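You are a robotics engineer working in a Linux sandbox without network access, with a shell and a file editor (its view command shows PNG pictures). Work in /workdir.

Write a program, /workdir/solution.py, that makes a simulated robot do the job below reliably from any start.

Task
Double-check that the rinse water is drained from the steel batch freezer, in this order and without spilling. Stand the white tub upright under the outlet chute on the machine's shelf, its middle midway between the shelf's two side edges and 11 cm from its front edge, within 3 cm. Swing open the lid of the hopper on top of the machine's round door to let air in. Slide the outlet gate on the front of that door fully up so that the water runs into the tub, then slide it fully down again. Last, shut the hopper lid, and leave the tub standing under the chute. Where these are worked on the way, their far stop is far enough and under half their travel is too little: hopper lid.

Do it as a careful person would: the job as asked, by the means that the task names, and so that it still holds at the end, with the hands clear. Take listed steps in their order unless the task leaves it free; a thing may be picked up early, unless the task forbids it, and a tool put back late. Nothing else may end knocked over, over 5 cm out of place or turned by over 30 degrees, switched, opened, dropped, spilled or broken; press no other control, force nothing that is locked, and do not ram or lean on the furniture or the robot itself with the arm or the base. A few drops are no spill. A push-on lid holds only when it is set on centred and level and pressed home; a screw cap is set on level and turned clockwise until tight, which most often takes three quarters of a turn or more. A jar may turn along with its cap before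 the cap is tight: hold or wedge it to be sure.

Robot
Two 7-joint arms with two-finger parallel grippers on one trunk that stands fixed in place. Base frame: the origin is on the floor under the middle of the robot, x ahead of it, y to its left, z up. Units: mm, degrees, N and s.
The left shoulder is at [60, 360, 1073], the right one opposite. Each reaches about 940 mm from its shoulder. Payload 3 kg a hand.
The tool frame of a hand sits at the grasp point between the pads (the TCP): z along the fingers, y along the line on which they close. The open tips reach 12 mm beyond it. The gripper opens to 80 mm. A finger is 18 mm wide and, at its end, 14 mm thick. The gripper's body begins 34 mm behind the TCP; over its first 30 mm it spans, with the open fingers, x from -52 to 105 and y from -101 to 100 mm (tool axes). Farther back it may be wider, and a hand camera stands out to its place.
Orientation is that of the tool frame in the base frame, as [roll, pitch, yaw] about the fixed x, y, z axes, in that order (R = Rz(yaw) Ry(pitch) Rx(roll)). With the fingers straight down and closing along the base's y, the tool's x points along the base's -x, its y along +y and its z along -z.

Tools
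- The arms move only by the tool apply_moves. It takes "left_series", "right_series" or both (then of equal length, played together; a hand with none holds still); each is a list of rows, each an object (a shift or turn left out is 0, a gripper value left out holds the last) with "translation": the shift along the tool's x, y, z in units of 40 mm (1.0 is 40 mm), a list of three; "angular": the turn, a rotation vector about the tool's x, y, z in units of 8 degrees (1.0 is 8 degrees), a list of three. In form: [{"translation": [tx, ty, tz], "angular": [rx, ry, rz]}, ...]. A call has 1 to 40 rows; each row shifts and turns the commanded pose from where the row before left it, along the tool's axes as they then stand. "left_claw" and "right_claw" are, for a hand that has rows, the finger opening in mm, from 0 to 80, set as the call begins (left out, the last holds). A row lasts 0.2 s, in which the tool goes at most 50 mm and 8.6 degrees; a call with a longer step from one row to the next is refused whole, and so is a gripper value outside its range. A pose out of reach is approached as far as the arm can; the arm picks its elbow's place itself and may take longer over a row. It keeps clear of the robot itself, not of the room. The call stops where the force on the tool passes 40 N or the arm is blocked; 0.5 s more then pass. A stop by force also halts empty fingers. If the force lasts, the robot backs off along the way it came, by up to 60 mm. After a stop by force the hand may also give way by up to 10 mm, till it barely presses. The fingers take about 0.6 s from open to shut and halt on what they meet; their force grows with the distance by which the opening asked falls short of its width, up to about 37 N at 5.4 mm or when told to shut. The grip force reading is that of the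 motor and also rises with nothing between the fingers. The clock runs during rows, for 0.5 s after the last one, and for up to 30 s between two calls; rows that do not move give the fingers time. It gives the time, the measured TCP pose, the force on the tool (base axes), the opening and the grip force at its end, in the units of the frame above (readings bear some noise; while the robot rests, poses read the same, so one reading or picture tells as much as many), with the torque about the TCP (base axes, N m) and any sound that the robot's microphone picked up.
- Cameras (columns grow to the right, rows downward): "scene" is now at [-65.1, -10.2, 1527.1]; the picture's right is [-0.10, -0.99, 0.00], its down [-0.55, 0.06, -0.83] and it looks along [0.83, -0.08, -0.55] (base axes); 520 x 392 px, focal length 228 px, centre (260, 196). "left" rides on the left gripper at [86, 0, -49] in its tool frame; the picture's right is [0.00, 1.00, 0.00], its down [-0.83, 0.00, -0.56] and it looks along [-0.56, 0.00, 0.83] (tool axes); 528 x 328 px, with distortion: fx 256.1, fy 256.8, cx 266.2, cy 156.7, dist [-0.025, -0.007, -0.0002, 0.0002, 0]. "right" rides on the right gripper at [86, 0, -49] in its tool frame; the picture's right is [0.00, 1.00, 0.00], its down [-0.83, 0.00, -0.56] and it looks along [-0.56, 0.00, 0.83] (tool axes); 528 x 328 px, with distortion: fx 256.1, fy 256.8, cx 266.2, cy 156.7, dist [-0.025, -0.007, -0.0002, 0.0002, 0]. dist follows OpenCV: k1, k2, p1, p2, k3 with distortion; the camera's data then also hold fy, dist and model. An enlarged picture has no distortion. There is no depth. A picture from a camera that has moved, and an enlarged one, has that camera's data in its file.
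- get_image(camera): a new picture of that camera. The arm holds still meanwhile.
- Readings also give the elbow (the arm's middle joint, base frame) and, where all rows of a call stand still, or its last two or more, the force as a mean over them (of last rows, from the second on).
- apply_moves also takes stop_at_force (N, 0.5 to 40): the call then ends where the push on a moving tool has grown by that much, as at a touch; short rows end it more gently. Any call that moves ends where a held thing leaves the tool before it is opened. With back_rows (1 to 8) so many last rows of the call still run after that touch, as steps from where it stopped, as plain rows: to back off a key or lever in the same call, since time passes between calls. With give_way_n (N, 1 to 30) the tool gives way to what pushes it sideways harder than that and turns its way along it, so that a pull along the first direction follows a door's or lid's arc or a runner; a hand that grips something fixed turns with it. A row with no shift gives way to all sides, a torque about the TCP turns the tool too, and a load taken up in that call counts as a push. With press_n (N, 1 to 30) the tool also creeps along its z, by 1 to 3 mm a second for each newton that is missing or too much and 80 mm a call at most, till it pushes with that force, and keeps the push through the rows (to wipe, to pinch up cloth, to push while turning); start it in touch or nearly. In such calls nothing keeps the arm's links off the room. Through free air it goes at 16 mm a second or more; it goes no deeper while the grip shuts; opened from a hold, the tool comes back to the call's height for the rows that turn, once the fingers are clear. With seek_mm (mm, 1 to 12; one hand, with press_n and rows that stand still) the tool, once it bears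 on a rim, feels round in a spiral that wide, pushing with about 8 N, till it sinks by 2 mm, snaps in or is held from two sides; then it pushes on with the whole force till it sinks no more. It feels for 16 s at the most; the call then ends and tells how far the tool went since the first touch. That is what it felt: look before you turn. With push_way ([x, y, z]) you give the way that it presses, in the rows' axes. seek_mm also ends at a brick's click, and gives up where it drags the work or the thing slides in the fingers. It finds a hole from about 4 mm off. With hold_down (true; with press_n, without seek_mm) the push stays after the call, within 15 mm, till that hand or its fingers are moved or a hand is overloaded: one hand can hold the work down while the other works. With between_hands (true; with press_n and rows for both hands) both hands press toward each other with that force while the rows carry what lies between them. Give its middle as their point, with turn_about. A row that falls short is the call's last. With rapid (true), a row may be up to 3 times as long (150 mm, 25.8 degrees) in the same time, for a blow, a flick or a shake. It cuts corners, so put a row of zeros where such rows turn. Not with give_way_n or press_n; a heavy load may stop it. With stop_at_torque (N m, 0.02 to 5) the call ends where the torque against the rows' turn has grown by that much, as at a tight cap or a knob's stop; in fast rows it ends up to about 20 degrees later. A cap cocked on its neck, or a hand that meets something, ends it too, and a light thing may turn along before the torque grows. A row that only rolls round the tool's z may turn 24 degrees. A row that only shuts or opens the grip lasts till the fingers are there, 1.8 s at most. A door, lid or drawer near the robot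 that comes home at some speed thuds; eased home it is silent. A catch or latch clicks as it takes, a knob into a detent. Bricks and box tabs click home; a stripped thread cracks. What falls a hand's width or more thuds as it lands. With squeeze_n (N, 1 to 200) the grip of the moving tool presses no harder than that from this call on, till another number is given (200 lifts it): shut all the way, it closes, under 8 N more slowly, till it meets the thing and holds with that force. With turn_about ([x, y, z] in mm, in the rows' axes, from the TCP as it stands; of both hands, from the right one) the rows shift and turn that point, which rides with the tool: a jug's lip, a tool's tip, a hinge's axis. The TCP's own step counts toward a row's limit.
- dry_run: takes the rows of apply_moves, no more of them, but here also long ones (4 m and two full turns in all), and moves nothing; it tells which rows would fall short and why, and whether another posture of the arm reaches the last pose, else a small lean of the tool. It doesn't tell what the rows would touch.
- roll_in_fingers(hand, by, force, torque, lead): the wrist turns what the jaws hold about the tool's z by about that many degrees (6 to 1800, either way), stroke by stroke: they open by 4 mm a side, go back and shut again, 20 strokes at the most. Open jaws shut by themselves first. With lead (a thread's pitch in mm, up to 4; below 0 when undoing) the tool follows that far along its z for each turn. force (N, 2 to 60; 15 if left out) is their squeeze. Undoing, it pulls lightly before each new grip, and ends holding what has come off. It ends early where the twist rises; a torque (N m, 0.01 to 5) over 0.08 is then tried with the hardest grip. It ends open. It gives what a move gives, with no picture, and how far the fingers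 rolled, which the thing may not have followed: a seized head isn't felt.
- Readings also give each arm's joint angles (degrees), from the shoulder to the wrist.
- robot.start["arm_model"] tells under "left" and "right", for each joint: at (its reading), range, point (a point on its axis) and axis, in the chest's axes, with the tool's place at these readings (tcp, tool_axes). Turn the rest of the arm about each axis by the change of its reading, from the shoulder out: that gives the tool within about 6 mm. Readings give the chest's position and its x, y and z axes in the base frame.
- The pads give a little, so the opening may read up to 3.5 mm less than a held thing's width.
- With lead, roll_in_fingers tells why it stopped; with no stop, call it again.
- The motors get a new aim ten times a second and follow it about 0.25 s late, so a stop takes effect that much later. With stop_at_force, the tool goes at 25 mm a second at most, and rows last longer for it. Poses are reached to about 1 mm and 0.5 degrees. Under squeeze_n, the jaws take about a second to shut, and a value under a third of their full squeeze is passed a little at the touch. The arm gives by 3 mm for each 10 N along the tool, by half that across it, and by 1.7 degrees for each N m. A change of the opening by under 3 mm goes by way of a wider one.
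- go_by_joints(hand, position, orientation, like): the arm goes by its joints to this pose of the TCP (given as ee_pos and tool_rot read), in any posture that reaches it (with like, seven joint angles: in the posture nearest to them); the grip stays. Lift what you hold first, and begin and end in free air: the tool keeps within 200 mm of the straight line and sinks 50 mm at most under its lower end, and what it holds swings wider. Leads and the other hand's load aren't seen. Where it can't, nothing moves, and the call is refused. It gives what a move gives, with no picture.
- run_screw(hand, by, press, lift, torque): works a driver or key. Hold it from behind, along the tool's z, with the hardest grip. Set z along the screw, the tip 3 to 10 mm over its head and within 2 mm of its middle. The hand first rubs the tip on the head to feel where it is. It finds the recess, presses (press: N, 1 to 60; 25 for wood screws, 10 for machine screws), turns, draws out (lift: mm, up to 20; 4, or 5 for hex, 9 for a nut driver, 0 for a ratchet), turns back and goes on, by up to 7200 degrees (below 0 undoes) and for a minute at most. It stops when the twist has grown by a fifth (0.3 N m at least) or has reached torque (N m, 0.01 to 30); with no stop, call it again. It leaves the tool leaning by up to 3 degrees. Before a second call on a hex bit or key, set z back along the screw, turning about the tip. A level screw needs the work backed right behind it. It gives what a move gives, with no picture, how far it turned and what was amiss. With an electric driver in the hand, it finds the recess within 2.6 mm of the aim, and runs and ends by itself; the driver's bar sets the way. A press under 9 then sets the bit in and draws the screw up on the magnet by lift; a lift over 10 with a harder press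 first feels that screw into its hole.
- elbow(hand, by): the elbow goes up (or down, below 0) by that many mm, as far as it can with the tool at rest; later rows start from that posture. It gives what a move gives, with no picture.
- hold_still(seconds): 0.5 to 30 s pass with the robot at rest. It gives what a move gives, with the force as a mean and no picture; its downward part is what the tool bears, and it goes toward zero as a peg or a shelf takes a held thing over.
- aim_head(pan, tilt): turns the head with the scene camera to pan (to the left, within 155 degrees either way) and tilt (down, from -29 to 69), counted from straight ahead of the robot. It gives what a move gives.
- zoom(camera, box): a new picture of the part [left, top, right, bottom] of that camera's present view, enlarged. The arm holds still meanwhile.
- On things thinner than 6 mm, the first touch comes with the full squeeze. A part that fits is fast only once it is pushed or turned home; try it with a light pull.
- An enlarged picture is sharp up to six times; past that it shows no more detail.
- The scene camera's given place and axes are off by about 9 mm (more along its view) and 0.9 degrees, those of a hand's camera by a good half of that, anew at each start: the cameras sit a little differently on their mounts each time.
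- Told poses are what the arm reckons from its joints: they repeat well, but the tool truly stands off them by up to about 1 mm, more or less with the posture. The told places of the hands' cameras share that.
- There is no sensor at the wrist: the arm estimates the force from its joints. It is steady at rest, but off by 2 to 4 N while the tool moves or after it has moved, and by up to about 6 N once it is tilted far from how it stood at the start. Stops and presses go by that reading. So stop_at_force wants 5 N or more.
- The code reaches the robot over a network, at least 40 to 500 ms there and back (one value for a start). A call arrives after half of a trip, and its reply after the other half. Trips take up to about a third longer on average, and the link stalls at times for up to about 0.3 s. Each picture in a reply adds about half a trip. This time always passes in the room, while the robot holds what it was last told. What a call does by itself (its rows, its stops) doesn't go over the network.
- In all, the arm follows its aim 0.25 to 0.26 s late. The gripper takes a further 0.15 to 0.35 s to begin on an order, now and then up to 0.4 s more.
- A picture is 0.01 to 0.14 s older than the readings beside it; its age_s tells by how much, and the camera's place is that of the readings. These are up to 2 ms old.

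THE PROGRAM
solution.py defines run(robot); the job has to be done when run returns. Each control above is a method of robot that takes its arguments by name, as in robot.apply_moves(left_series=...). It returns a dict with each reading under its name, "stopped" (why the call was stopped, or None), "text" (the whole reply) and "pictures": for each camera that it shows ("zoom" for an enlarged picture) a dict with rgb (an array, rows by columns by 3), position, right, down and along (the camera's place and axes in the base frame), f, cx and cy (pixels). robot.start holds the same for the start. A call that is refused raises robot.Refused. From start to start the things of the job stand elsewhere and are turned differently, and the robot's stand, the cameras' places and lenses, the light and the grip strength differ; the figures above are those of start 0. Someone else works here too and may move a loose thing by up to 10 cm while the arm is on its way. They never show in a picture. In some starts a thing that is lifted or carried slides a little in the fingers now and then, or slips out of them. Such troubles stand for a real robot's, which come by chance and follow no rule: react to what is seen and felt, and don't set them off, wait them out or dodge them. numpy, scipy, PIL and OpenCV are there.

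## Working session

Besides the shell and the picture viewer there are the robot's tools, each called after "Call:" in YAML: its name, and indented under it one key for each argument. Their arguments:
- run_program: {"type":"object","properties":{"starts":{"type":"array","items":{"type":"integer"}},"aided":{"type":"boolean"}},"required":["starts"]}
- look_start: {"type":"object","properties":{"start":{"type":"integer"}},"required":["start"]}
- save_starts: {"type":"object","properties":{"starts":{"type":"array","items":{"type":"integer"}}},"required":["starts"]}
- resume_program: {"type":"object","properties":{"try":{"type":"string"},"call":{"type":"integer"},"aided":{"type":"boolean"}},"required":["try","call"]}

Start 0 reads:
clock: 0.0
left_ee_pos: [339.8, 359.8, 1306.1]
left_tool_rot: [-180.0, 0.0, 180.0]
left_force: [0.0, 0.0, 0.0]
left_torque: [0.0, 0.0, 0.0]
left_width: 79.9
left_grip_force: 0.1
left_joint angles: [3.3, -45.4, -1.8, 123.5, -1.3, 101.9, 1.8]
left_elbow: [-107.0, 372.0, 1354.0]
right_ee_pos: [573.3, -359.4, 1305.8]
right_tool_rot: [-179.9, -0.1, 179.9]
right_force: [0.0, 0.0, 0.0]
right_torque: [0.0, 0.0, 0.0]
right_width: 79.9
right_grip_force: 0.1
right_joint angles: [3.1, -5.7, -2.7, 90.4, -0.4, 95.3, 0.4]
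right_elbow: [110.9, -361.1, 1395.9]
chest position: [-0.0, -0.1, 1073.2]
chest axes: [[1.0, 0.0, 0.0], [0.0, 1.0, 0.0], [0.0, 0.0, 1.0]]
head pan, tilt: [-5.8, 33.5]
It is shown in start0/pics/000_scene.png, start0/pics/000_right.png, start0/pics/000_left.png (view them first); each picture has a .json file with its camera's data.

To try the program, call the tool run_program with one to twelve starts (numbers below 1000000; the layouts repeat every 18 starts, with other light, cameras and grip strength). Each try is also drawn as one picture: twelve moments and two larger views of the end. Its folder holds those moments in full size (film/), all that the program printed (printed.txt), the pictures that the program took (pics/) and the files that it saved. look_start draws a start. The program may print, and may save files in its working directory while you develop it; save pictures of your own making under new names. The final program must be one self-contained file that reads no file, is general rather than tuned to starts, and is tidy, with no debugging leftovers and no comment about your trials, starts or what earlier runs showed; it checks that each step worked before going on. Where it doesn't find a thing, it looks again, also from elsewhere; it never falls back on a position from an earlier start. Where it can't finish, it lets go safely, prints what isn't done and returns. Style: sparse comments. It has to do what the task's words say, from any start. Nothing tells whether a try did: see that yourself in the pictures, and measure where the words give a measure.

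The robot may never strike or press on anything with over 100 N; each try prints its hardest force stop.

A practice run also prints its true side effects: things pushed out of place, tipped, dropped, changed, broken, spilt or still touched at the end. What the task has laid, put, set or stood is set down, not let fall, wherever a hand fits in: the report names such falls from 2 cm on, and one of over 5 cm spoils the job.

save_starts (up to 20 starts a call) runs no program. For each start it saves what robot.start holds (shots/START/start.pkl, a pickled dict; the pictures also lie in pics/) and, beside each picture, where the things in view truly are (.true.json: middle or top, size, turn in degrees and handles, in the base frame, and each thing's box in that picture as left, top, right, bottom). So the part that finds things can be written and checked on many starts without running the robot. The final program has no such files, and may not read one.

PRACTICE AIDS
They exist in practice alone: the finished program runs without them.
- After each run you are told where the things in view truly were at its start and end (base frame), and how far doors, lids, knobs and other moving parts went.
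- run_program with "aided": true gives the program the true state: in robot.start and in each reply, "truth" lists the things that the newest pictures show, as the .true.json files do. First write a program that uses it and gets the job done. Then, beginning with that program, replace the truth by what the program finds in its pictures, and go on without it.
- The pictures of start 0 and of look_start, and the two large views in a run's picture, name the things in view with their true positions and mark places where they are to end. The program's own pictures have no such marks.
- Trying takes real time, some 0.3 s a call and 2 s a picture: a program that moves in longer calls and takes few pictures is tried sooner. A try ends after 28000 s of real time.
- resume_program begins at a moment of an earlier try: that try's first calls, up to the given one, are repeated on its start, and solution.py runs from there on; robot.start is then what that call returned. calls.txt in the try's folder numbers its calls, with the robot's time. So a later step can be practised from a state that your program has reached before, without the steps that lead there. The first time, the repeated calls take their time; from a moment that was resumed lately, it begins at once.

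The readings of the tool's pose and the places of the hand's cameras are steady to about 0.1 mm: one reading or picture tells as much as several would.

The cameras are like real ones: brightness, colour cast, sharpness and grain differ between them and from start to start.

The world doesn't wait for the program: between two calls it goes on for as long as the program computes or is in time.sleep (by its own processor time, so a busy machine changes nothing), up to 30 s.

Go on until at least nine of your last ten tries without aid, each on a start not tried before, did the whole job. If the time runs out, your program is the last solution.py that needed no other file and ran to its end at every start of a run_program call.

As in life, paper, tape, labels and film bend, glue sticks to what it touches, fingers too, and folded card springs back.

```bash
cd /workdir; ls -laR . | head -50; for f in start0/pics/*.json; do echo $f; cat $f; echo; done
```

```text
.:
total 16
drwxr-xr-x  4 agent agent 4096 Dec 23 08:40 .
drwxr-xr-x 22 root  root  4096 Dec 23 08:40 ..
drwxr-xr-x  2 agent agent 4096 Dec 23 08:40 pics
drwxr-xr-x  3 agent agent 4096 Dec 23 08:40 start0

./pics:
total 8
drwxr-xr-x 2 agent agent 4096 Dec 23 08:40 .
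drwxr-xr-x 4 agent agent 4096 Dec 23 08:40 ..

./start0:
total 12
drwxr-xr-x 3 agent agent 4096 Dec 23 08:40 .
drwxr-xr-x 4 agent agent 4096 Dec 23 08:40 ..
drwxr-xr-x 2 agent agent 4096 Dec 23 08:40 pics

./start0/pics:
total 804
drwxr-xr-x 2 agent agent   4096 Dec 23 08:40 .
drwxr-xr-x 3 agent agent   4096 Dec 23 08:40 ..
-rw-r--r-- 1 agent agent    272 Jan  1  1970 000_left.json
-rw-r--r-- 1 agent agent 299720 Jan  1  1970 000_left.png
-rw-r--r-- 1 agent agent    273 Jan  1  1970 000_right.json
-rw-r--r-- 1 agent agent 208925 Jan  1  1970 000_right.png
-rw-r--r-- 1 agent agent    197 Jan  1  1970 000_scene.json
-rw-r--r-- 1 agent agent 285244 Jan  1  1970 000_scene.png
start0/pics/000_left.json
{"position": [252.3, 360.3, 1354.8], "right": [0.0005, 1.0, -0.0013], "down": [0.8269, 0.0003, 0.5623], "along": [0.5624, -0.0014, -0.8269], "f": 256.1, "cx": 266.2, "cy": 156.7, "fy": 256.8, "dist": [-0.025, -0.007, -0.0002, 0.0002, 0], "model": "radial", "age_s": 0.049}
start0/pics/000_right.json
{"position": [488.0, -359.8, 1355.2], "right": [0.0024, 1.0, -0.0031], "down": [0.8277, -0.0002, 0.5612], "along": [0.5612, -0.004, -0.8277], "f": 256.1, "cx": 266.2, "cy": 156.7, "fy": 256.8, "dist": [-0.025, -0.007, -0.0002, 0.0002, 0], "model": "radial", "age_s": 0.051}
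start0/pics/000_scene.json
{"position": [-65.1, -10.2, 1527.1], "right": [-0.1019, -0.9948, 0.0], "down": [-0.5493, 0.0563, -0.8337], "along": [0.8294, -0.0849, -0.5522], "f": 227.6, "cx": 260.0, "cy": 196.0, "age_s": 0.024}
```

View /workdir/start0/pics/000_scene.png

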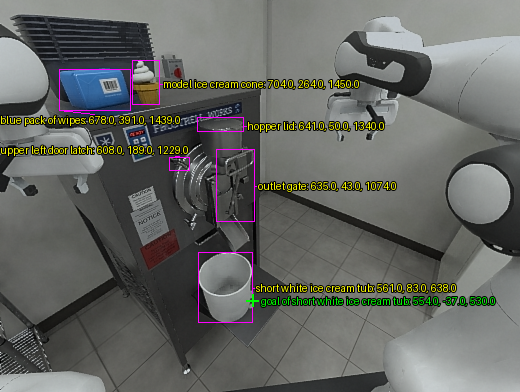

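View /workdir/start0/pics/000_right.png

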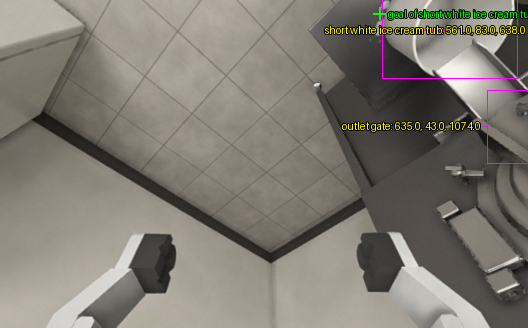

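View /workdir/start0/pics/000_left.png

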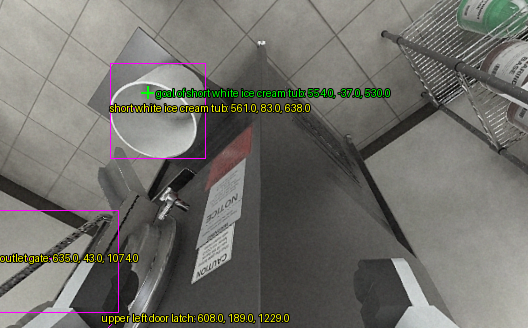

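Call:
save_starts:
  starts: [0,1,2,3,4,5,6,7,8,9,10,11,12,13,14,15,16,17]

```text
shots/0: start.pkl, pics/000_scene.true.json, pics/000_right.true.json, pics/000_left.true.json
shots/1: start.pkl, pics/000_scene.true.json, pics/000_right.true.json, pics/000_left.true.json
shots/2: start.pkl, pics/000_scene.true.json, pics/000_right.true.json, pics/000_left.true.json
shots/3: start.pkl, pics/000_scene.true.json, pics/000_right.true.json, pics/000_left.true.json
shots/4: start.pkl, pics/000_scene.true.json, pics/000_right.true.json, pics/000_left.true.json
shots/5: start.pkl, pics/000_scene.true.json, pics/000_right.true.json, pics/000_left.true.json
shots/6: start.pkl, pics/000_scene.true.json, pics/000_right.true.json, pics/000_left.true.json
shots/7: start.pkl, pics/000_scene.true.json, pics/000_right.true.json, pics/000_left.true.json
shots/8: start.pkl, pics/000_scene.true.json, pics/000_right.true.json, pics/000_left.true.json
shots/9: start.pkl, pics/000_scene.true.json, pics/000_right.true.json, pics/000_left.true.json
shots/10: start.pkl, pics/000_scene.true.json, pics/000_right.true.json, pics/000_left.true.json
shots/11: start.pkl, pics/000_scene.true.json, pics/000_right.true.json, pics/000_left.true.json
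shots/12: start.pkl, pics/000_scene.true.json, pics/000_right.true.json, pics/000_left.true.json
shots/13: start.pkl, pics/000_scene.true.json, pics/000_right.true.json, pics/000_left.true.json
shots/14: start.pkl, pics/000_scene.true.json, pics/000_right.true.json, pics/000_left.true.json
shots/15: start.pkl, pics/000_scene.true.json, pics/000_right.true.json, pics/000_left.true.json
shots/16: start.pkl, pics/000_scene.true.json, pics/000_right.true.json, pics/000_left.true.json
shots/17: start.pkl, pics/000_scene.true.json, pics/000_right.true.json, pics/000_left.true.json
```

```bash
cd /workdir; nproc; free -g; python3 -c "
import sys, numpy, scipy, cv2, PIL; print(sys.version, numpy.__version__, scipy.__version__, cv2.__version__, PIL.__version__)"; pip list 2>/dev/null | head -50
```

```text
2
               total        used        free      shared  buff/cache   available
Mem:               3           0           3           0           0           3
Swap:              0           0           0
3.13.15 (main, Aug  5 2026, 12:25:43) [GCC 15.3.0] 2.3.5 1.16.1 4.12.0 12.3.0
```

```bash
cd /workdir; ls -R shots/0; cat shots/0/pics/*.true.json; python3 -c "
import pickle
s=pickle.load(open('shots/0/start.pkl','rb'))
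for k,v in s.items():
    if k=='pictures':
        for c,p in v.items(): print(c,{a:(b if a!='rgb' else b.shape) for a,b in p.items()})
    else: print(k,repr(v))
"
```

```text
shots/0:
pics
start.pkl

shots/0/pics:
000_left.json
000_left.png
000_left.true.json
000_right.json
000_right.png
000_right.true.json
000_scene.json
000_scene.png
000_scene.true.json
{"time_s": 0.0, "things": [{"name": "short white ice cream tub", "centre": [561.0, 83.0, 638.0], "size": [214.0, 211.0, 215.0], "yaw": 39.0, "tilt": 0, "foot_top_z": [530.0, 745.0], "box": [110, 63, 205, 158]}, {"name": "batch freezer shelf", "top": [589.0, -2.0, 530.0], "size": [320.0, 300.0], "yaw": -45.0}, {"name": "hopper lid", "centre": [641.0, 50.0, 1340.0], "handles": [[590.0, -1.0, 1340.0]], "moves": "turns", "axis": [-0.71, 0.71, 0.0], "pivot": [690.0, 99.0, 1340.0], "now": -0.0, "shut_open": [0.0, 102.0]}, {"name": "outlet gate", "centre": [635.0, 43.0, 1074.0], "handles": [[607.0, 16.0, 1133.0]], "moves": "slides", "axis": [0.0, 0.0, 1.0], "now": -0.0, "shut_open": [0.0, 62.0], "box": [-14, 210, 118, 312]}, {"name": "upper left door latch", "centre": [608.0, 189.0, 1229.0], "handles": [[598.0, 184.0, 1233.0]], "moves": "turns", "axis": [-0.71, -0.71, 0.0], "pivot": [631.0, 218.0, 1233.0], "now": -0.0, "shut_open": [0.0, 110.0], "box": [101, 333, 121, 336]}, {"name": "blue pack of wipes", "centre": [678.0, 391.0, 1439.0], "size": [135.0, 90.0, 92.0], "yaw": -35.0, "tilt": 0, "foot_top_z": [1393.0, 1485.0]}, {"name": "model ice cream cone", "centre": [704.0, 264.0, 1450.0], "size": [72.0, 72.0, 114.0], "yaw": -45.0, "tilt": 0, "foot_top_z": [1393.0, 1507.0]}]}{"time_s": 0.0, "things": [{"name": "short white ice cream tub", "centre": [561.0, 83.0, 638.0], "size": [214.0, 211.0, 215.0], "yaw": 39.0, "tilt": 0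, "foot_top_z": [530.0, 745.0], "box": [382, -23, 517, 78]}, {"name": "batch freezer shelf", "top": [589.0, -2.0, 530.0], "size": [320.0, 300.0], "yaw": -45.0}, {"name": "hopper lid", "centre": [641.0, 50.0, 1340.0], "handles": [[590.0, -1.0, 1340.0]], "moves": "turns", "axis": [-0.71, 0.71, 0.0], "pivot": [690.0, 99.0, 1340.0], "now": -0.0, "shut_open": [0.0, 102.0]}, {"name": "outlet gate", "centre": [635.0, 43.0, 1074.0], "handles": [[607.0, 16.0, 1133.0]], "moves": "slides", "axis": [0.0, 0.0, 1.0], "now": -0.0, "shut_open": [0.0, 62.0], "box": [487, 90, 548, 163]}, {"name": "upper left door latch", "centre": [608.0, 189.0, 1229.0], "handles": [[598.0, 184.0, 1233.0]], "moves": "turns", "axis": [-0.71, -0.71, 0.0], "pivot": [631.0, 218.0, 1233.0], "now": -0.0, "shut_open": [0.0, 110.0]}, {"name": "blue pack of wipes", "centre": [678.0, 391.0, 1439.0], "size": [135.0, 90.0, 92.0], "yaw": -35.0, "tilt": 0, "foot_top_z": [1393.0, 1485.0]}, {"name": "model ice cream cone", "centre": [704.0, 264.0, 1450.0], "size": [72.0, 72.0, 114.0], "yaw": -45.0, "tilt": 0, "foot_top_z": [1393.0, 1507.0]}]}{"time_s": 0.0, "things": [{"name": "short white ice cream tub", "centre": [561.0, 83.0, 638.0], "size": [214.0, 211.0, 215.0], "yaw": 39.0, "tilt": 0, "foot_top_z": [530.0, 745.0], "box": [198, 252, 252, 322]}, {"name": "batch freezer shelf", "top": [589.0, -2.0, 530.0], "size": [320.0, 300.0], "yaw": -45.0}, {"name": "hopper lid", "centre": [641.0, 50.0, 1340.0], "handles": [[590.0, -1.0, 1340.0]], "moves": "turns", "axis": [-0.71, 0.71, 0.0], "pivot": [690.0, 99.0, 1340.0], "now": -0.0, "shut_open": [0.0, 102.0], "box": [197, 117, 243, 131]}, {"name": "outlet gate", "centre": [635.0, 43.0, 1074.0], "handles": [[607.0, 16.0, 1133.0]], "moves": "slides", "axis": [0.0, 0.0, 1.0], "now":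 -0.0, "shut_open": [0.0, 62.0], "box": [216, 149, 254, 221]}, {"name": "upper left door latch", "centre": [608.0, 189.0, 1229.0], "handles": [[598.0, 184.0, 1233.0]], "moves": "turns", "axis": [-0.71, -0.71, 0.0], "pivot": [631.0, 218.0, 1233.0], "now": -0.0, "shut_open": [0.0, 110.0], "box": [169, 157, 189, 170]}, {"name": "blue pack of wipes", "centre": [678.0, 391.0, 1439.0], "size": [135.0, 90.0, 92.0], "yaw": -35.0, "tilt": 0, "foot_top_z": [1393.0, 1485.0], "box": [59, 69, 130, 110]}, {"name": "model ice cream cone", "centre": [704.0, 264.0, 1450.0], "size": [72.0, 72.0, 114.0], "yaw": -45.0, "tilt": 0, "foot_top_z": [1393.0, 1507.0], "box": [132, 60, 159, 104]}]}stopped None
text 'clock: 0.0\nleft_ee_pos: [339.8, 359.8, 1306.1]\nleft_tool_rot: [-180.0, 0.0, 180.0]\nleft_force: [0.0, 0.0, 0.0]\nleft_torque: [0.0, 0.0, 0.0]\nleft_width: 79.9\nleft_grip_force: 0.1\nleft_joint angles: [3.3, -45.4, -1.8, 123.5, -1.3, 101.9, 1.8]\nleft_elbow: [-107.0, 372.0, 1354.0]\nright_ee_pos: [573.3, -359.4, 1305.8]\nright_tool_rot: [-179.9, -0.1, 179.9]\nright_force: [0.0, 0.0, 0.0]\nright_torque: [0.0, 0.0, 0.0]\nright_width: 79.9\nright_grip_force: 0.1\nright_joint angles: [3.1, -5.7, -2.7, 90.4, -0.4, 95.3, 0.4]\nright_elbow: [110.9, -361.1, 1395.9]\nchest position: [-0.0, -0.1, 1073.2]\nchest axes: [[1.0, 0.0, 0.0], [0.0, 1.0, 0.0], [0.0, 0.0, 1.0]]\nhead pan, tilt: [-5.8, 33.5]'
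clock 0.0
left_ee_pos [339.8, 359.8, 1306.1]
left_tool_rot [-180.0, 0.0, 180.0]
left_force [0.0, 0.0, 0.0]
left_torque [0.0, 0.0, 0.0]
left_width 79.9
left_grip_force 0.1
left_joint angles [3.3, -45.4, -1.8, 123.5, -1.3, 101.9, 1.8]
left_elbow [-107.0, 372.0, 1354.0]
right_ee_pos [573.3, -359.4, 1305.8]
right_tool_rot [-179.9, -0.1, 179.9]
right_force [0.0, 0.0, 0.0]
right_torque [0.0, 0.0, 0.0]
right_width 79.9
right_grip_force 0.1
right_joint angles [3.1, -5.7, -2.7, 90.4, -0.4, 95.3, 0.4]
right_elbow [110.9, -361.1, 1395.9]
chest position [-0.0, -0.1, 1073.2]
chest axes [[1.0, 0.0, 0.0], [0.0, 1.0, 0.0], [0.0, 0.0, 1.0]]
head pan, tilt [-5.8, 33.5]
scene {'position': array([ -65.1,  -10.2, 1527.1]), 'right': array([-0.1019, -0.9948,  0.    ]), 'down': array([-0.5493,  0.0563, -0.8337]), 'along': array([ 0.8294, -0.0849, -0.5522]), 'f': 227.6, 'cx': 260.0, 'cy': 196.0, 'age_s': 0.024, 'rgb': (392, 520, 3)}
right {'position': array([ 488. , -359.8, 1355.2]), 'right': array([ 0.0024,  1.    , -0.0031]), 'down': array([ 8.277e-01, -2.000e-04,  5.612e-01]), 'along': array([ 0.5612, -0.004 , -0.8277]), 'f': 256.1, 'cx': 266.2, 'cy': 156.7, 'fy': 256.8, 'dist': array([-0.025 , -0.007 , -0.0002,  0.0002,  0.    ]), 'model': 'radial', 'age_s': 0.051, 'rgb': (328, 528, 3)}
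left {'position': array([ 252.3,  360.3, 1354.8]), 'right': array([ 5.0e-04,  1.0e+00, -1.3e-03]), 'down': array([8.269e-01, 3.000e-04, 5.623e-01]), 'along': array([ 0.5624, -0.0014, -0.8269]), 'f': 256.1, 'cx': 266.2, 'cy': 156.7, 'fy': 256.8, 'dist': array([-0.025 , -0.007 , -0.0002,  0.0002,  0.    ]), 'model': 'radial', 'age_s': 0.049, 'rgb': (328, 528, 3)}
arm_model {'left': {'at': [3.34, -45.41, -1.78, 123.54, -1.29, 101.88, 1.83], 'range': [[-164.0, 164.0], [-99.0, 99.0], [-164.0, 164.0], [6.0, 174.0], [-164.0, 164.0], [-33.0, 179.0], [-209.0, 119.0]], 'point': [[60.0, 360.0, 0.0], [60.0, 360.0, 0.0], [-164.6, 373.1, 221.9], [-106.7, 372.3, 280.6], [252.1, 362.7, 440.1], [252.1, 362.7, 440.1], [340.0, 359.9, 333.1]], 'axis': [[0.0, 0.0, -1.0], [0.0582, 0.9983, 0.0], [0.7109, -0.0414, -0.7021], [0.0364, 0.9991, -0.0221], [-0.9782, 0.0311, -0.2053], [0.0318, 0.9995, -0.0001], [0.0006, 0.0001, 1.0]], 'slides': [False, False, False, False, False, False, False], 'tcp': [339.9, 359.9, 233.1], 'tool_axes': [[-1.0, -0.0002, 0.0006], [-0.0002, 1.0, -0.0001], [-0.0006, -0.0001, -1.0]]}, 'right': {'at': [3.05, -5.7, -2.71, 90.44, -0.37, 95.34, 0.4], 'range': [[-164.0, 164.0], [-99.0, 99.0], [-164.0, 164.0], [6.0, 174.0], [-164.0, 164.0], [-33.0, 179.0], [-209.0, 119.0]], 'point': [[60.0, -360.0, 0.0], [60.0, -360.0, 0.0], [28.7, -361.7, 314.4], [110.8, -361.2, 322.6], [485.6, -359.5, 439.9], [485.6, -359.5, 439.9], [573.4, -359.2, 332.8]], 'axis': [[0.0, 0.0, 1.0], [-0.0532, 0.9986, 0.0], [-0.0992, -0.0053, 0.9951], [-0.0061, 1.0, 0.0047], [0.9958, 0.0057, 0.0916], [-0.0055, 1.0, -0.0017], [-0.0015, -0.0017, -1.0]], 'slides': [False, False, False, False, False, False, False], 'tcp': [573.3, -359.3, 232.8], 'tool_axes': [[-1.0, 0.0015, 0.0015], [0.0015, 1.0, -0.0017], [-0.0015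, -0.0017, -1.0]]}}
```

```bash
cd /workdir; mkdir -p dev; cat > dev/mont.py <<'E'
import pickle, numpy as np, cv2, json
ims=[]
for i in range(18):
    s=pickle.load(open(f'shots/{i}/start.pkl','rb'))
    im=s['pictures']['scene']['rgb'].copy()
    cv2.putText(im,str(i),(5,25),0,0.9,(255,255,0),2)
    ims.append(im)
    print(i, s['left_ee_pos'], s['right_ee_pos'], s['chest position'] if 'chest position' in s else None, s.get('head pan, tilt'), im.shape, s['pictures']['scene']['f'], s['pictures']['left']['rgb'].shape, s['pictures']['left']['f'])
for k in range(2):
    H=max(i.shape[0] for i in ims);W=max(i.shape[1] for i in ims)
    m=np.zeros((H*3,W*3,3),np.uint8)
    for j in range(9):
        im=ims[k*9+j]; m[j//3*H:j//3*H+im.shape[0], j%3*W:j%3*W+im.shape[1]]=im
    cv2.imwrite(f'dev/m{k}.png',m[...,::-1])
E
python3 dev/mont.py
```

```text
0 [339.8, 359.8, 1306.1] [573.3, -359.4, 1305.8] [-0.0, -0.1, 1073.2] [-5.8, 33.5] (392, 520, 3) 227.6 (328, 528, 3) 256.1
1 [452.2, 359.7, 1306.3] [573.3, -359.6, 1306.1] [0.0, -0.0, 1072.9] [15.4, 28.7] (392, 520, 3) 194.4 (328, 528, 3) 256.1
2 [340.0, 359.7, 1306.3] [573.0, -360.0, 1306.4] [-0.1, 0.1, 1072.9] [9.7, 29.9] (392, 520, 3) 206.3 (328, 528, 3) 256.1
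3 [452.0, 360.9, 1306.0] [573.3, -360.3, 1306.4] [-0.2, -0.0, 1072.9] [-0.4, 29.5] (392, 520, 3) 247.3 (328, 528, 3) 256.1
4 [340.1, 359.9, 1306.1] [572.9, -360.0, 1306.5] [0.1, -0.1, 1072.9] [18.7, 32.7] (392, 520, 3) 226.0 (328, 528, 3) 256.1
5 [452.1, 360.7, 1305.6] [573.1, -360.0, 1306.1] [0.1, -0.1, 1072.9] [-14.8, 30.7] (392, 520, 3) 211.8 (328, 528, 3) 256.1
6 [451.9, 360.1, 1306.5] [573.7, -360.1, 1306.0] [-0.0, -0.1, 1072.9] [-8.3, 32.7] (392, 520, 3) 222.2 (328, 528, 3) 256.1
7 [451.8, 359.8, 1306.1] [573.1, -359.5, 1306.6] [0.1, 0.0, 1072.8] [-16.4, 30.3] (392, 520, 3) 247.1 (328, 528, 3) 256.1
8 [452.0, 360.2, 1306.1] [572.9, -359.8, 1306.3] [0.0, 0.1, 1072.9] [-9.3, 29.9] (392, 520, 3) 264.4 (328, 528, 3) 256.1
9 [451.9, 360.1, 1306.0] [573.3, -359.9, 1306.3] [-0.0, 0.1, 1073.0] [8.5, 28.8] (392, 520, 3) 214.8 (328, 528, 3) 256.1
10 [452.2, 360.1, 1305.8] [573.3, -359.3, 1306.6] [-0.0, -0.1, 1072.9] [1.6, 30.2] (392, 520, 3) 225.0 (328, 528, 3) 256.1
11 [573.1, 360.1, 1306.3] [573.7, -359.7, 1305.7] [-0.1, -0.0, 1072.9] [-12.3, 31.8] (392, 520, 3) 211.5 (328, 528, 3) 256.1
12 [452.0, 360.3, 1306.8] [572.8, -359.8, 1307.0] [-0.1, 0.1, 1073.1] [-5.9, 26.7] (392, 520, 3) 195.6 (328, 528, 3) 256.1
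13 [451.8, 360.2, 1306.3] [573.5, -360.4, 1306.2] [0.1, 0.2, 1073.0] [-10.8, 31.9] (392, 520, 3) 270.3 (328, 528, 3) 256.1
14 [573.3, 359.2, 1306.9] [340.0, -360.1, 1306.0] [0.1, 0.0, 1072.9] [-9.5, 30.1] (392, 520, 3) 264.3 (328, 528, 3) 256.1
15 [339.9, 360.0, 1306.2] [573.0, -359.8, 1307.0] [0.1, 0.0, 1072.8] [4.0, 31.7] (392, 520, 3) 260.3 (328, 528, 3) 256.1
16 [452.1, 360.2, 1306.3] [573.1, -360.1, 1305.9] [-0.1, -0.0, 1073.0] [9.3, 32.6] (392, 520, 3) 212.3 (328, 528, 3) 256.1
17 [451.7, 360.0, 1306.8] [573.3, -360.6, 1305.4] [0.1, 0.1, 1073.1] [5.7, 32.5] (392, 520, 3) 240.2 (328, 528, 3) 256.1
```

View /workdir/dev/m0.png

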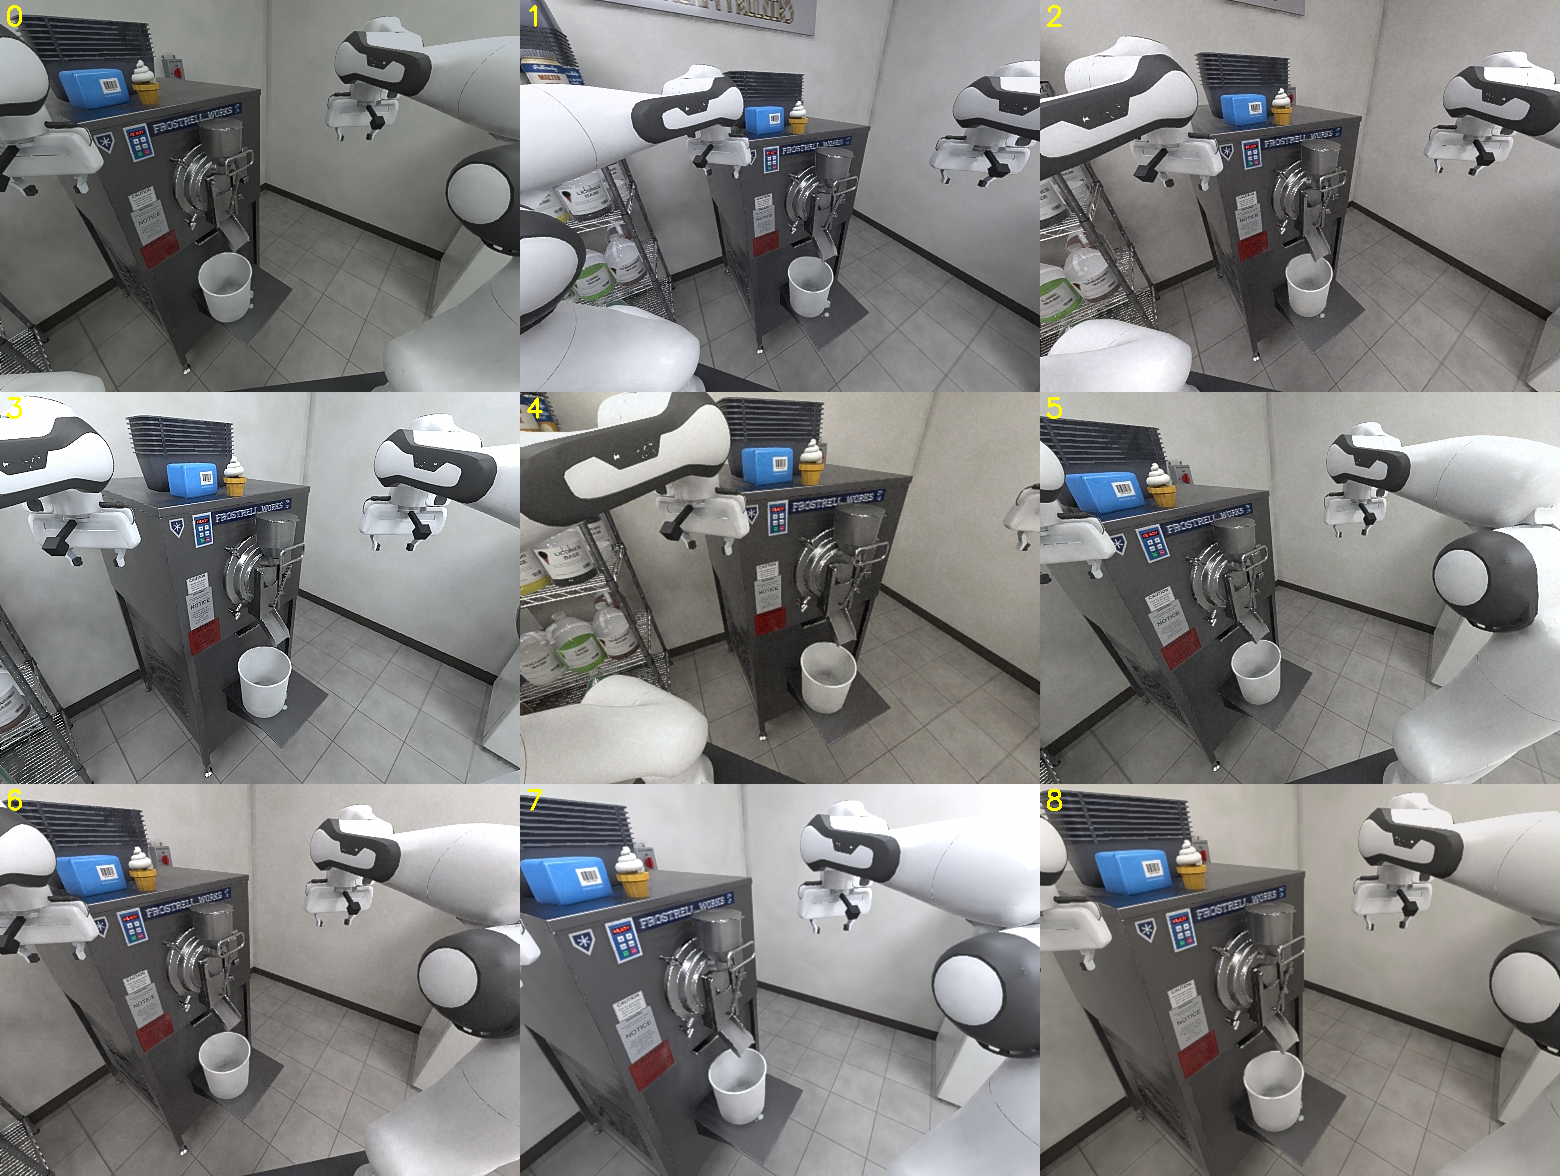

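View /workdir/dev/m1.png

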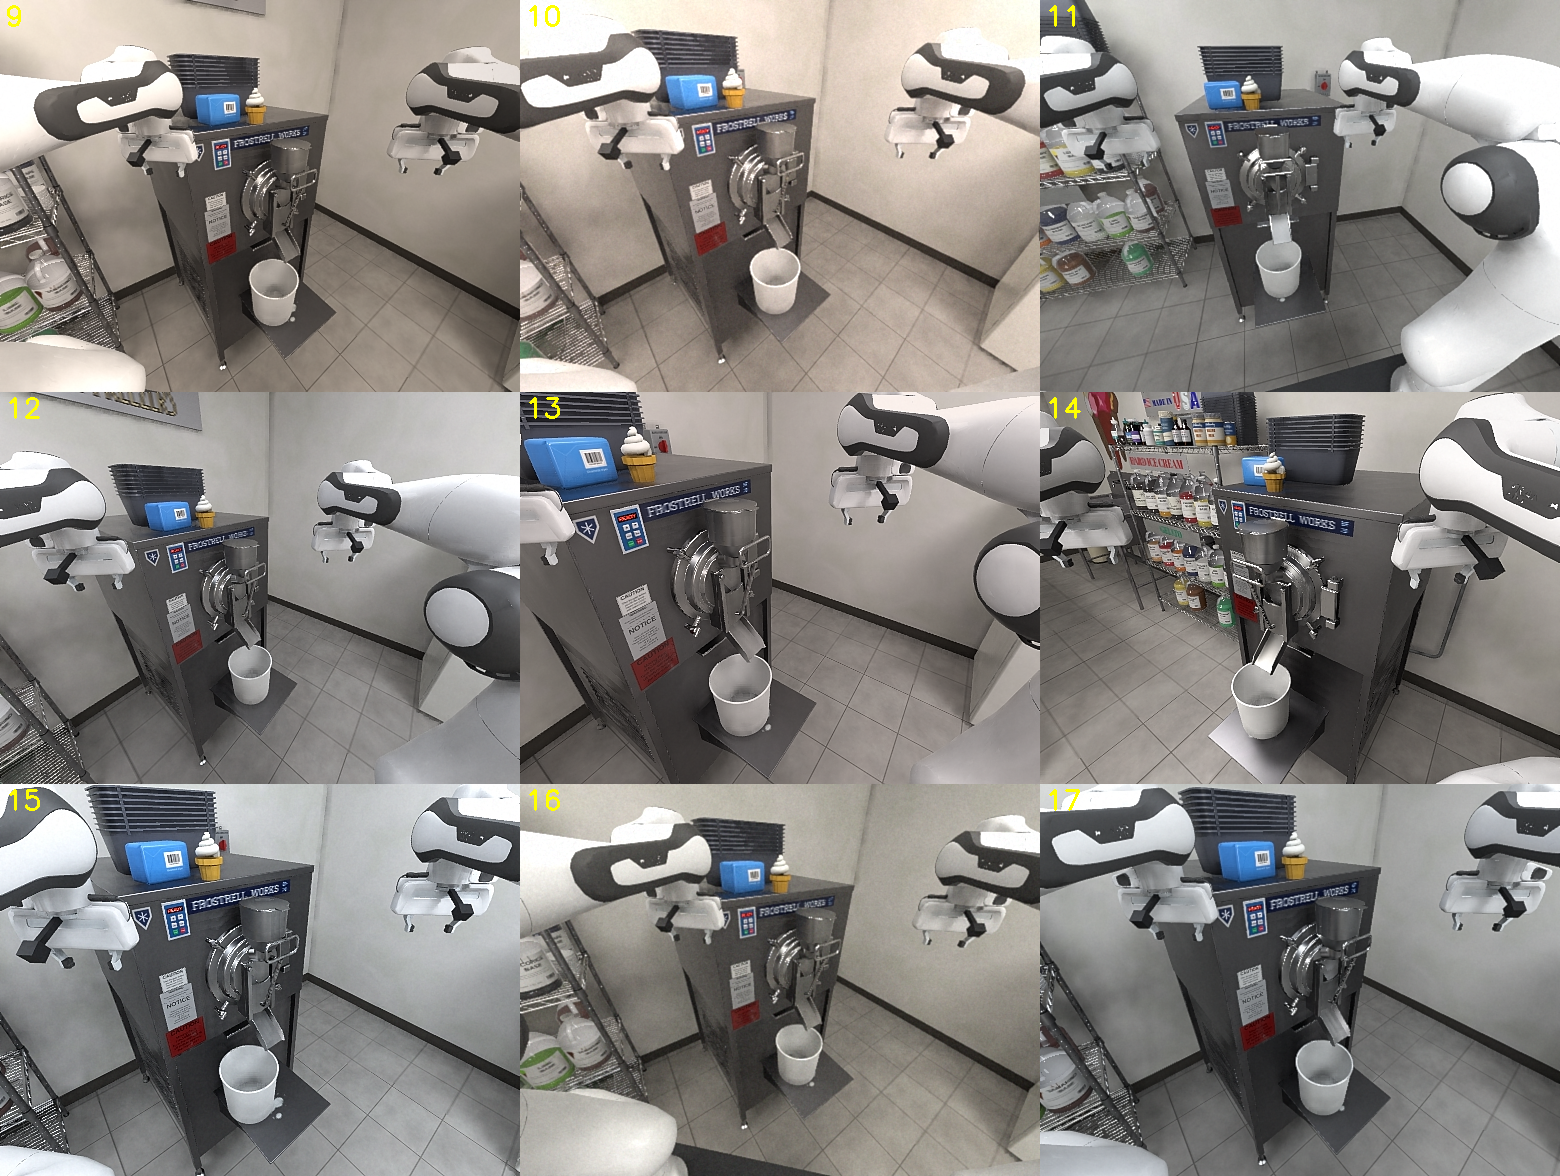

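```bash
cd /workdir; cat > dev/tr.py <<'E'
import json, numpy as np
for i in range(18):
    T={}
    for c in ('scene','left','right'):
        for t in json.load(open(f'shots/{i}/pics/000_{c}.true.json'))['things']: T[t['name']]=t
    sh=T['batch freezer shelf']; o=np.array(sh['top']); y=np.radians(sh['yaw'])
    R=np.array([[np.cos(y),-np.sin(y),0],[np.sin(y),np.cos(y),0],[0,0,1]])
    L=lambda p:np.round(R.T@(np.array(p)-o)).astype(int).tolist()
    print(i,sh)
    for n,t in T.items():
        if n==sh['name']: continue
        print('    ',n,L(t['centre']),[L(h) for h in t.get('handles',[])],L(t['pivot']) if 'pivot' in t else '',t.get('size',''),t.get('shut_open',''),t.get('axis',''),t.get('tilt',''), t['centre'] if 'tub' in n else '')
E
python3 dev/tr.py
```

```text
0 {'name': 'batch freezer shelf', 'top': [589.0, -2.0, 530.0], 'size': [320.0, 300.0], 'yaw': -45.0}
     short white ice cream tub [-80, 40, 108] []  [214.0, 211.0, 215.0]   0 [561.0, 83.0, 638.0]
     hopper lid [0, 74, 810] [[0, 1, 810]] [0, 143, 810]  [0.0, 102.0] [-0.71, 0.71, 0.0]  
     outlet gate [1, 64, 544] [[0, 25, 603]]   [0.0, 62.0] [0.0, 0.0, 1.0]  
     upper left door latch [-122, 148, 699] [[-125, 138, 703]] [-126, 185, 703]  [0.0, 110.0] [-0.71, -0.71, 0.0]  
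     blue pack of wipes [-215, 341, 909] []  [135.0, 90.0, 92.0]   0 
     model ice cream cone [-107, 269, 920] []  [72.0, 72.0, 114.0]   0 
1 {'name': 'batch freezer shelf', 'top': [624.0, -37.0, 530.0], 'size': [320.0, 300.0], 'yaw': -45.0}
     short white ice cream tub [-66, 63, 108] []  [214.0, 211.0, 215.0]   0 [622.0, 54.0, 638.0]
     hopper lid [1, 74, 810] [[1, 2, 810]] [0, 143, 810]  [0.0, 102.0] [-0.71, 0.71, 0.0]  
     outlet gate [1, 64, 544] [[1, 25, 603]]   [0.0, 62.0] [0.0, 0.0, 1.0]  
     blue pack of wipes [-179, 285, 909] []  [135.0, 90.0, 92.0]   0 
     upper left door latch [-122, 148, 699] [[-125, 138, 703]] [-125, 185, 703]  [0.0, 110.0] [-0.71, -0.71, 0.0]  
     model ice cream cone [-71, 213, 920] []  [72.0, 72.0, 114.0]   0 
     upper right door latch [122, 148, 699] [[127, 138, 703]] [127, 185, 703]  [0.0, 110.0] [-0.71, -0.71, 0.0]  
     lower left door latch [-122, 148, 455] [[-125, 138, 451]] [-125, 185, 451]  [0.0, 110.0] [-0.71, -0.71, 0.0]  Traceback (most recent call last):
  File "/workdir/dev/tr.py", line 6, in <module>
    sh=T['batch freezer shelf']; o=np.array(sh['top']); y=np.radians(sh['yaw'])
       ~^^^^^^^^^^^^^^^^^^^^^^^
KeyError: 'batch freezer shelf'
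```

```bash
cd /workdir; cat > dev/tr.py <<'E'
import json, numpy as np, sys
def truth(i):
    T={}
    for c in ('scene','left','right'):
        for t in json.load(open(f'/workdir/shots/{i}/pics/000_{c}.true.json'))['things']: T[t['name']]=t
    return T
if __name__=='__main__':
  for i in map(int,sys.argv[1:]):
    T=truth(i)
    l=T['hopper lid']; ax=np.array(l['axis']); yaw=np.degrees(np.arctan2(-ax[1],-ax[0]))
    y=np.radians(yaw); R=np.array([[np.cos(y),-np.sin(y),0],[np.sin(y),np.cos(y),0],[0,0,1]])
    o=np.array(l['pivot'])-R@[0,143,810]
    L=lambda p:np.round(R.T@(np.array(p)-o)).astype(int).tolist()
    tub=[t for n,t in T.items() if 'tub' in n and 'white' in n]
    print(i,np.round(o),round(yaw,1),T.get('batch freezer shelf',{}).get('top'),T.get('batch freezer shelf',{}).get('yaw'),[(L(t['centre']),t['size'],t['centre']) for t in tub],L(T['outlet gate']['handles'][0]),L(T['hopper lid']['handles'][0]), T['outlet gate']['shut_open'],l['shut_open'], L(T['model ice cream cone']['centre']))
E
python3 dev/tr.py $(seq 0 17)
```

```text
0 [589.  -2. 530.] -45.0 [589.0, -2.0, 530.0] -45.0 [([-80, 40, 108], [214.0, 211.0, 215.0], [561.0, 83.0, 638.0])] [0, 26, 603] [0, 2, 810] [0.0, 62.0] [0.0, 102.0] [-107, 270, 920]
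1 [624. -37. 530.] -45.0 [624.0, -37.0, 530.0] -45.0 [([-66, 63, 108], [214.0, 211.0, 215.0], [622.0, 54.0, 638.0])] [1, 25, 603] [1, 2, 810] [0.0, 62.0] [0.0, 102.0] [-71, 213, 920]
2 [589.  -2. 530.] -45.0 None None [([-36, 60, 108], [214.0, 211.0, 215.0], [606.0, 66.0, 638.0])] [0, 26, 603] [0, 2, 810] [0.0, 62.0] [0.0, 102.0] [-68, 214, 920]Traceback (most recent call last):
  File "/workdir/dev/tr.py", line 15, in <module>
    print(i,np.round(o),round(yaw,1),T.get('batch freezer shelf',{}).get('top'),T.get('batch freezer shelf',{}).get('yaw'),[(L(t['centre']),t['size'],t['centre']) for t in tub],L(T['outlet gate']['handles'][0]),L(T['hopper lid']['handles'][0]), T['outlet gate']['shut_open'],l['shut_open'], L(T['model ice cream cone']['centre']))
                                                                                                                                                                                                                                                                                                     ~^^^^^^^^^^^^^^^^^^^^^^^^
KeyError: 'model ice cream cone'
```

```bash
cd /workdir; sed -i "s/, L(T\['model ice cream cone'\]\['centre'\]))/)/" dev/tr.py; python3 dev/tr.py $(seq 0 17); cat shots/11/pics/000_scene.true.json
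```

```text
0 [589.  -2. 530.] -45.0 [589.0, -2.0, 530.0] -45.0 [([-80, 40, 108], [214.0, 211.0, 215.0], [561.0, 83.0, 638.0])] [0, 26, 603] [0, 2, 810] [0.0, 62.0] [0.0, 102.0]
1 [624. -37. 530.] -45.0 [624.0, -37.0, 530.0] -45.0 [([-66, 63, 108], [214.0, 211.0, 215.0], [622.0, 54.0, 638.0])] [1, 25, 603] [1, 2, 810] [0.0, 62.0] [0.0, 102.0]
2 [589.  -2. 530.] -45.0 None None [([-36, 60, 108], [214.0, 211.0, 215.0], [606.0, 66.0, 638.0])] [0, 26, 603] [0, 2, 810] [0.0, 62.0] [0.0, 102.0]
3 [ 695. -108.  530.] -45.0 [695.0, -108.0, 530.0] -45.0 [([-64, 46, 108], [214.0, 211.0, 215.0], [682.0, -30.0, 638.0])] [1, 25, 603] [1, 2, 810] [0.0, 62.0] [0.0, 102.0]
4 [589.  -2. 530.] -45.0 [589.0, -2.0, 530.0] -45.0 [([-58, 33, 108], [214.0, 211.0, 215.0], [571.0, 62.0, 638.0])] [0, 26, 603] [0, 2, 810] [0.0, 62.0] [0.0, 102.0]
5 [624. -37. 530.] -45.0 [624.0, -37.0, 530.0] -45.0 [([-34, 34, 108], [214.0, 211.0, 215.0], [624.0, 11.0, 638.0])] [1, 25, 603] [1, 2, 810] [0.0, 62.0] [0.0, 102.0]
6 [624. -37. 530.] -45.0 [624.0, -37.0, 530.0] -45.0 [([-61, 27, 108], [214.0, 211.0, 215.0], [600.0, 25.0, 638.0])] [1, 25, 603] [1, 2, 810] [0.0, 62.0] [0.0, 102.0]
7 [ 624. -108.  530.] -45.0 None None [([-16, 54, 108], [214.0, 211.0, 215.0], [651.0, -59.0, 638.0])] [1, 25, 603] [1, 2, 810] [0.0, 62.0] [0.0, 102.0]
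8 [ 624. -108.  530.] -45.0 [624.0, -108.0, 530.0] -45.0 [([-54, 55, 108], [214.0, 211.0, 215.0], [624.0, -31.0, 638.0])] [1, 25, 603] [1, 2, 810] [0.0, 62.0] [0.0, 102.0]
9 [624. -37. 530.] -45.0 [624.0, -37.0, 530.0] -45.0 [([-66, 54, 108], [214.0, 211.0, 215.0], [615.0, 48.0, 638.0])] [1, 25, 603] [1, 2, 810] [0.0, 62.0] [0.0, 102.0]
10 [660.  -2. 530.] -45.0 [660.0, -2.0, 530.0] -45.0 [([-44, 27, 108], [214.0, 211.0, 215.0], [648.0, 48.0, 638.0])] [-1, 25, 603] [0, 2, 810] [0.0, 62.0] [0.0, 102.0]
11 [615. -68. 530.] -90.0 None None [([-20, 54, 108], [214.0, 211.0, 215.0], [669.0, -48.0, 638.0])] [0, 25, 603] [0, 2, 810] [0.0, 62.0] [0.0, 102.0]
12 [660. -73. 530.] -45.0 None None [([-19, 33, 108], [214.0, 211.0, 215.0], [670.0, -36.0, 638.0])] [-1, 25, 603] [-1, 2, 810] [0.0, 62.0] [0.0, 102.0]
13 [589. -73. 530.] -45.0 [589.0, -73.0, 530.0] -45.0 [([-35, 62, 108], [214.0, 211.0, 215.0], [608.0, -4.0, 638.0])] [0, 26, 603] [-1, 2, 810] [0.0, 62.0] [0.0, 102.0]
14 [599.  12. 530.] -135.0 None None [([-36, 38, 108], [214.0, 211.0, 215.0], [651.0, 11.0, 638.0])] [0, 26, 603] [0, 2, 810] [0.0, 62.0] [0.0, 102.0]
15 [589.  -2. 530.] -45.0 [589.0, -2.0, 530.0] -45.0 [([-77, 72, 108], [214.0, 211.0, 215.0], [585.0, 103.0, 638.0])] [0, 26, 603] [0, 2, 810] [0.0, 62.0] [0.0, 102.0]
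16 [624. -37. 530.] -45.0 [624.0, -37.0, 530.0] -45.0 [([-35, 61, 108], [214.0, 211.0, 215.0], [642.0, 31.0, 638.0])] [1, 25, 603] [1, 2, 810] [0.0, 62.0] [0.0, 102.0]
17 [589. -73. 530.] -45.0 [589.0, -73.0, 530.0] -45.0 [([-49, 48, 108], [214.0, 211.0, 215.0], [588.0, -4.0, 638.0])] [0, 26, 603] [-1, 2, 810] [0.0, 62.0] [0.0, 102.0]
{"time_s": 0.0, "things": [{"name": "short white ice cream tub", "centre": [669.0, -48.0, 638.0], "size": [214.0, 211.0, 215.0], "yaw": 115.0, "tilt": 0, "foot_top_z": [530.0, 745.0], "box": [216, 240, 261, 298]}, {"name": "hopper lid", "centre": [689.0, -68.0, 1340.0], "handles": [[617.0, -68.0, 1340.0]], "moves": "turns", "axis": [0.0, 1.0, 0.0], "pivot": [758.0, -68.0, 1340.0], "now": -0.0, "shut_open": [0.0, 102.0], "box": [214, 125, 250, 138]}, {"name": "outlet gate", "centre": [679.0, -68.0, 1074.0], "handles": [[640.0, -68.0, 1133.0]], "moves": "slides", "axis": [0.0, 0.0, 1.0], "now": -0.0, "shut_open": [0.0, 62.0], "box": [218, 158, 255, 215]}, {"name": "upper right door latch", "centre": [763.0, -190.0, 1229.0], "handles": [[753.0, -194.0, 1233.0]], "moves": "turns", "axis": [-1.0, 0.0, 0.0], "pivot": [800.0, -194.0, 1233.0], "now": 0.0, "shut_open": [0.0, 110.0], "box": [254, 145, 267, 158]}, {"name": "upper left door latch", "centre": [763.0, 54.0, 1229.0], "handles": [[753.0, 58.0, 1233.0]], "moves": "turns", "axis": [-1.0, 0.0, 0.0], "pivot": [800.0, 58.0, 1233.0], "now": -0.0, "shut_open": [0.0, 110.0], "box": [197, 150, 211, 163]}, {"name": "barrel door", "centre": [756.0, -73.0, 1098.0], "handles": [[776.0, 62.0, 1107.0]], "moves": "turns", "axis": [0.0, 0.0, 1.0], "pivot": [778.0, -250.0, 1107.0], "now": 0.0, "shut_open": [0.0, 100.0], "box": [200, 133, 278, 245]}, {"name": "lower right door latch", "centre": [763.0, -190.0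, 985.0], "handles": [[753.0, -194.0, 981.0]], "moves": "turns", "axis": [-1.0, 0.0, 0.0], "pivot": [800.0, -194.0, 981.0], "now": 0.0, "shut_open": [0.0, 110.0], "box": [256, 194, 267, 204]}, {"name": "blue pack of wipes", "centre": [900.0, 97.0, 1439.0], "size": [135.0, 90.0, 92.0], "yaw": -80.0, "tilt": 0, "foot_top_z": [1393.0, 1485.0], "box": [164, 81, 203, 110]}]}
```

```bash
cd /workdir; cat > solution.py <<'E'
import numpy as np, pickle
def run(robot):
    s=robot.start
    p=s['pictures']['scene']
    T={t['name']:t for t in s['truth']} if isinstance(s['truth'],list) else None
    print(type(s['truth']), s['truth'] if T is None else list(T))
    def px(P):
        d=np.array(P)-p['position']; z=d@p['along']
        return p['cx']+p['f']*(d@p['right'])/z, p['cy']+p['f']*(d@p['down'])/z
    out=[]
    for c,h in ((T['hopper lid']['centre'],35),(T['outlet gate']['handles'][0],35),(np.array(T['outlet gate']['centre'])-[0,0,120],35),(T['short white ice cream tub']['centre'],55),(T['outlet gate']['handles'][0],110)):
        u,v=px(c)
        r=robot.zoom(camera='scene',box=[int(u-h*1.3),int(v-h),int(u+h*1.3),int(v+h)])
        out.append(r)
    print(r['text']); print({k:(v if k!='rgb' else v.shape) for k,v in r['pictures']['zoom'].items()})
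    print(r.keys())
    r=robot.dry_run(right_series=[{'translation':[0,0,10],'angular':[0,0,0]},{'translation':[0,0,10],'angular':[0,0,0]},{'translation':[0,0,10],'angular':[0,0,0]}])
    print(r)
    print([a for a in dir(robot)])
E
```

```text
(no output)
```

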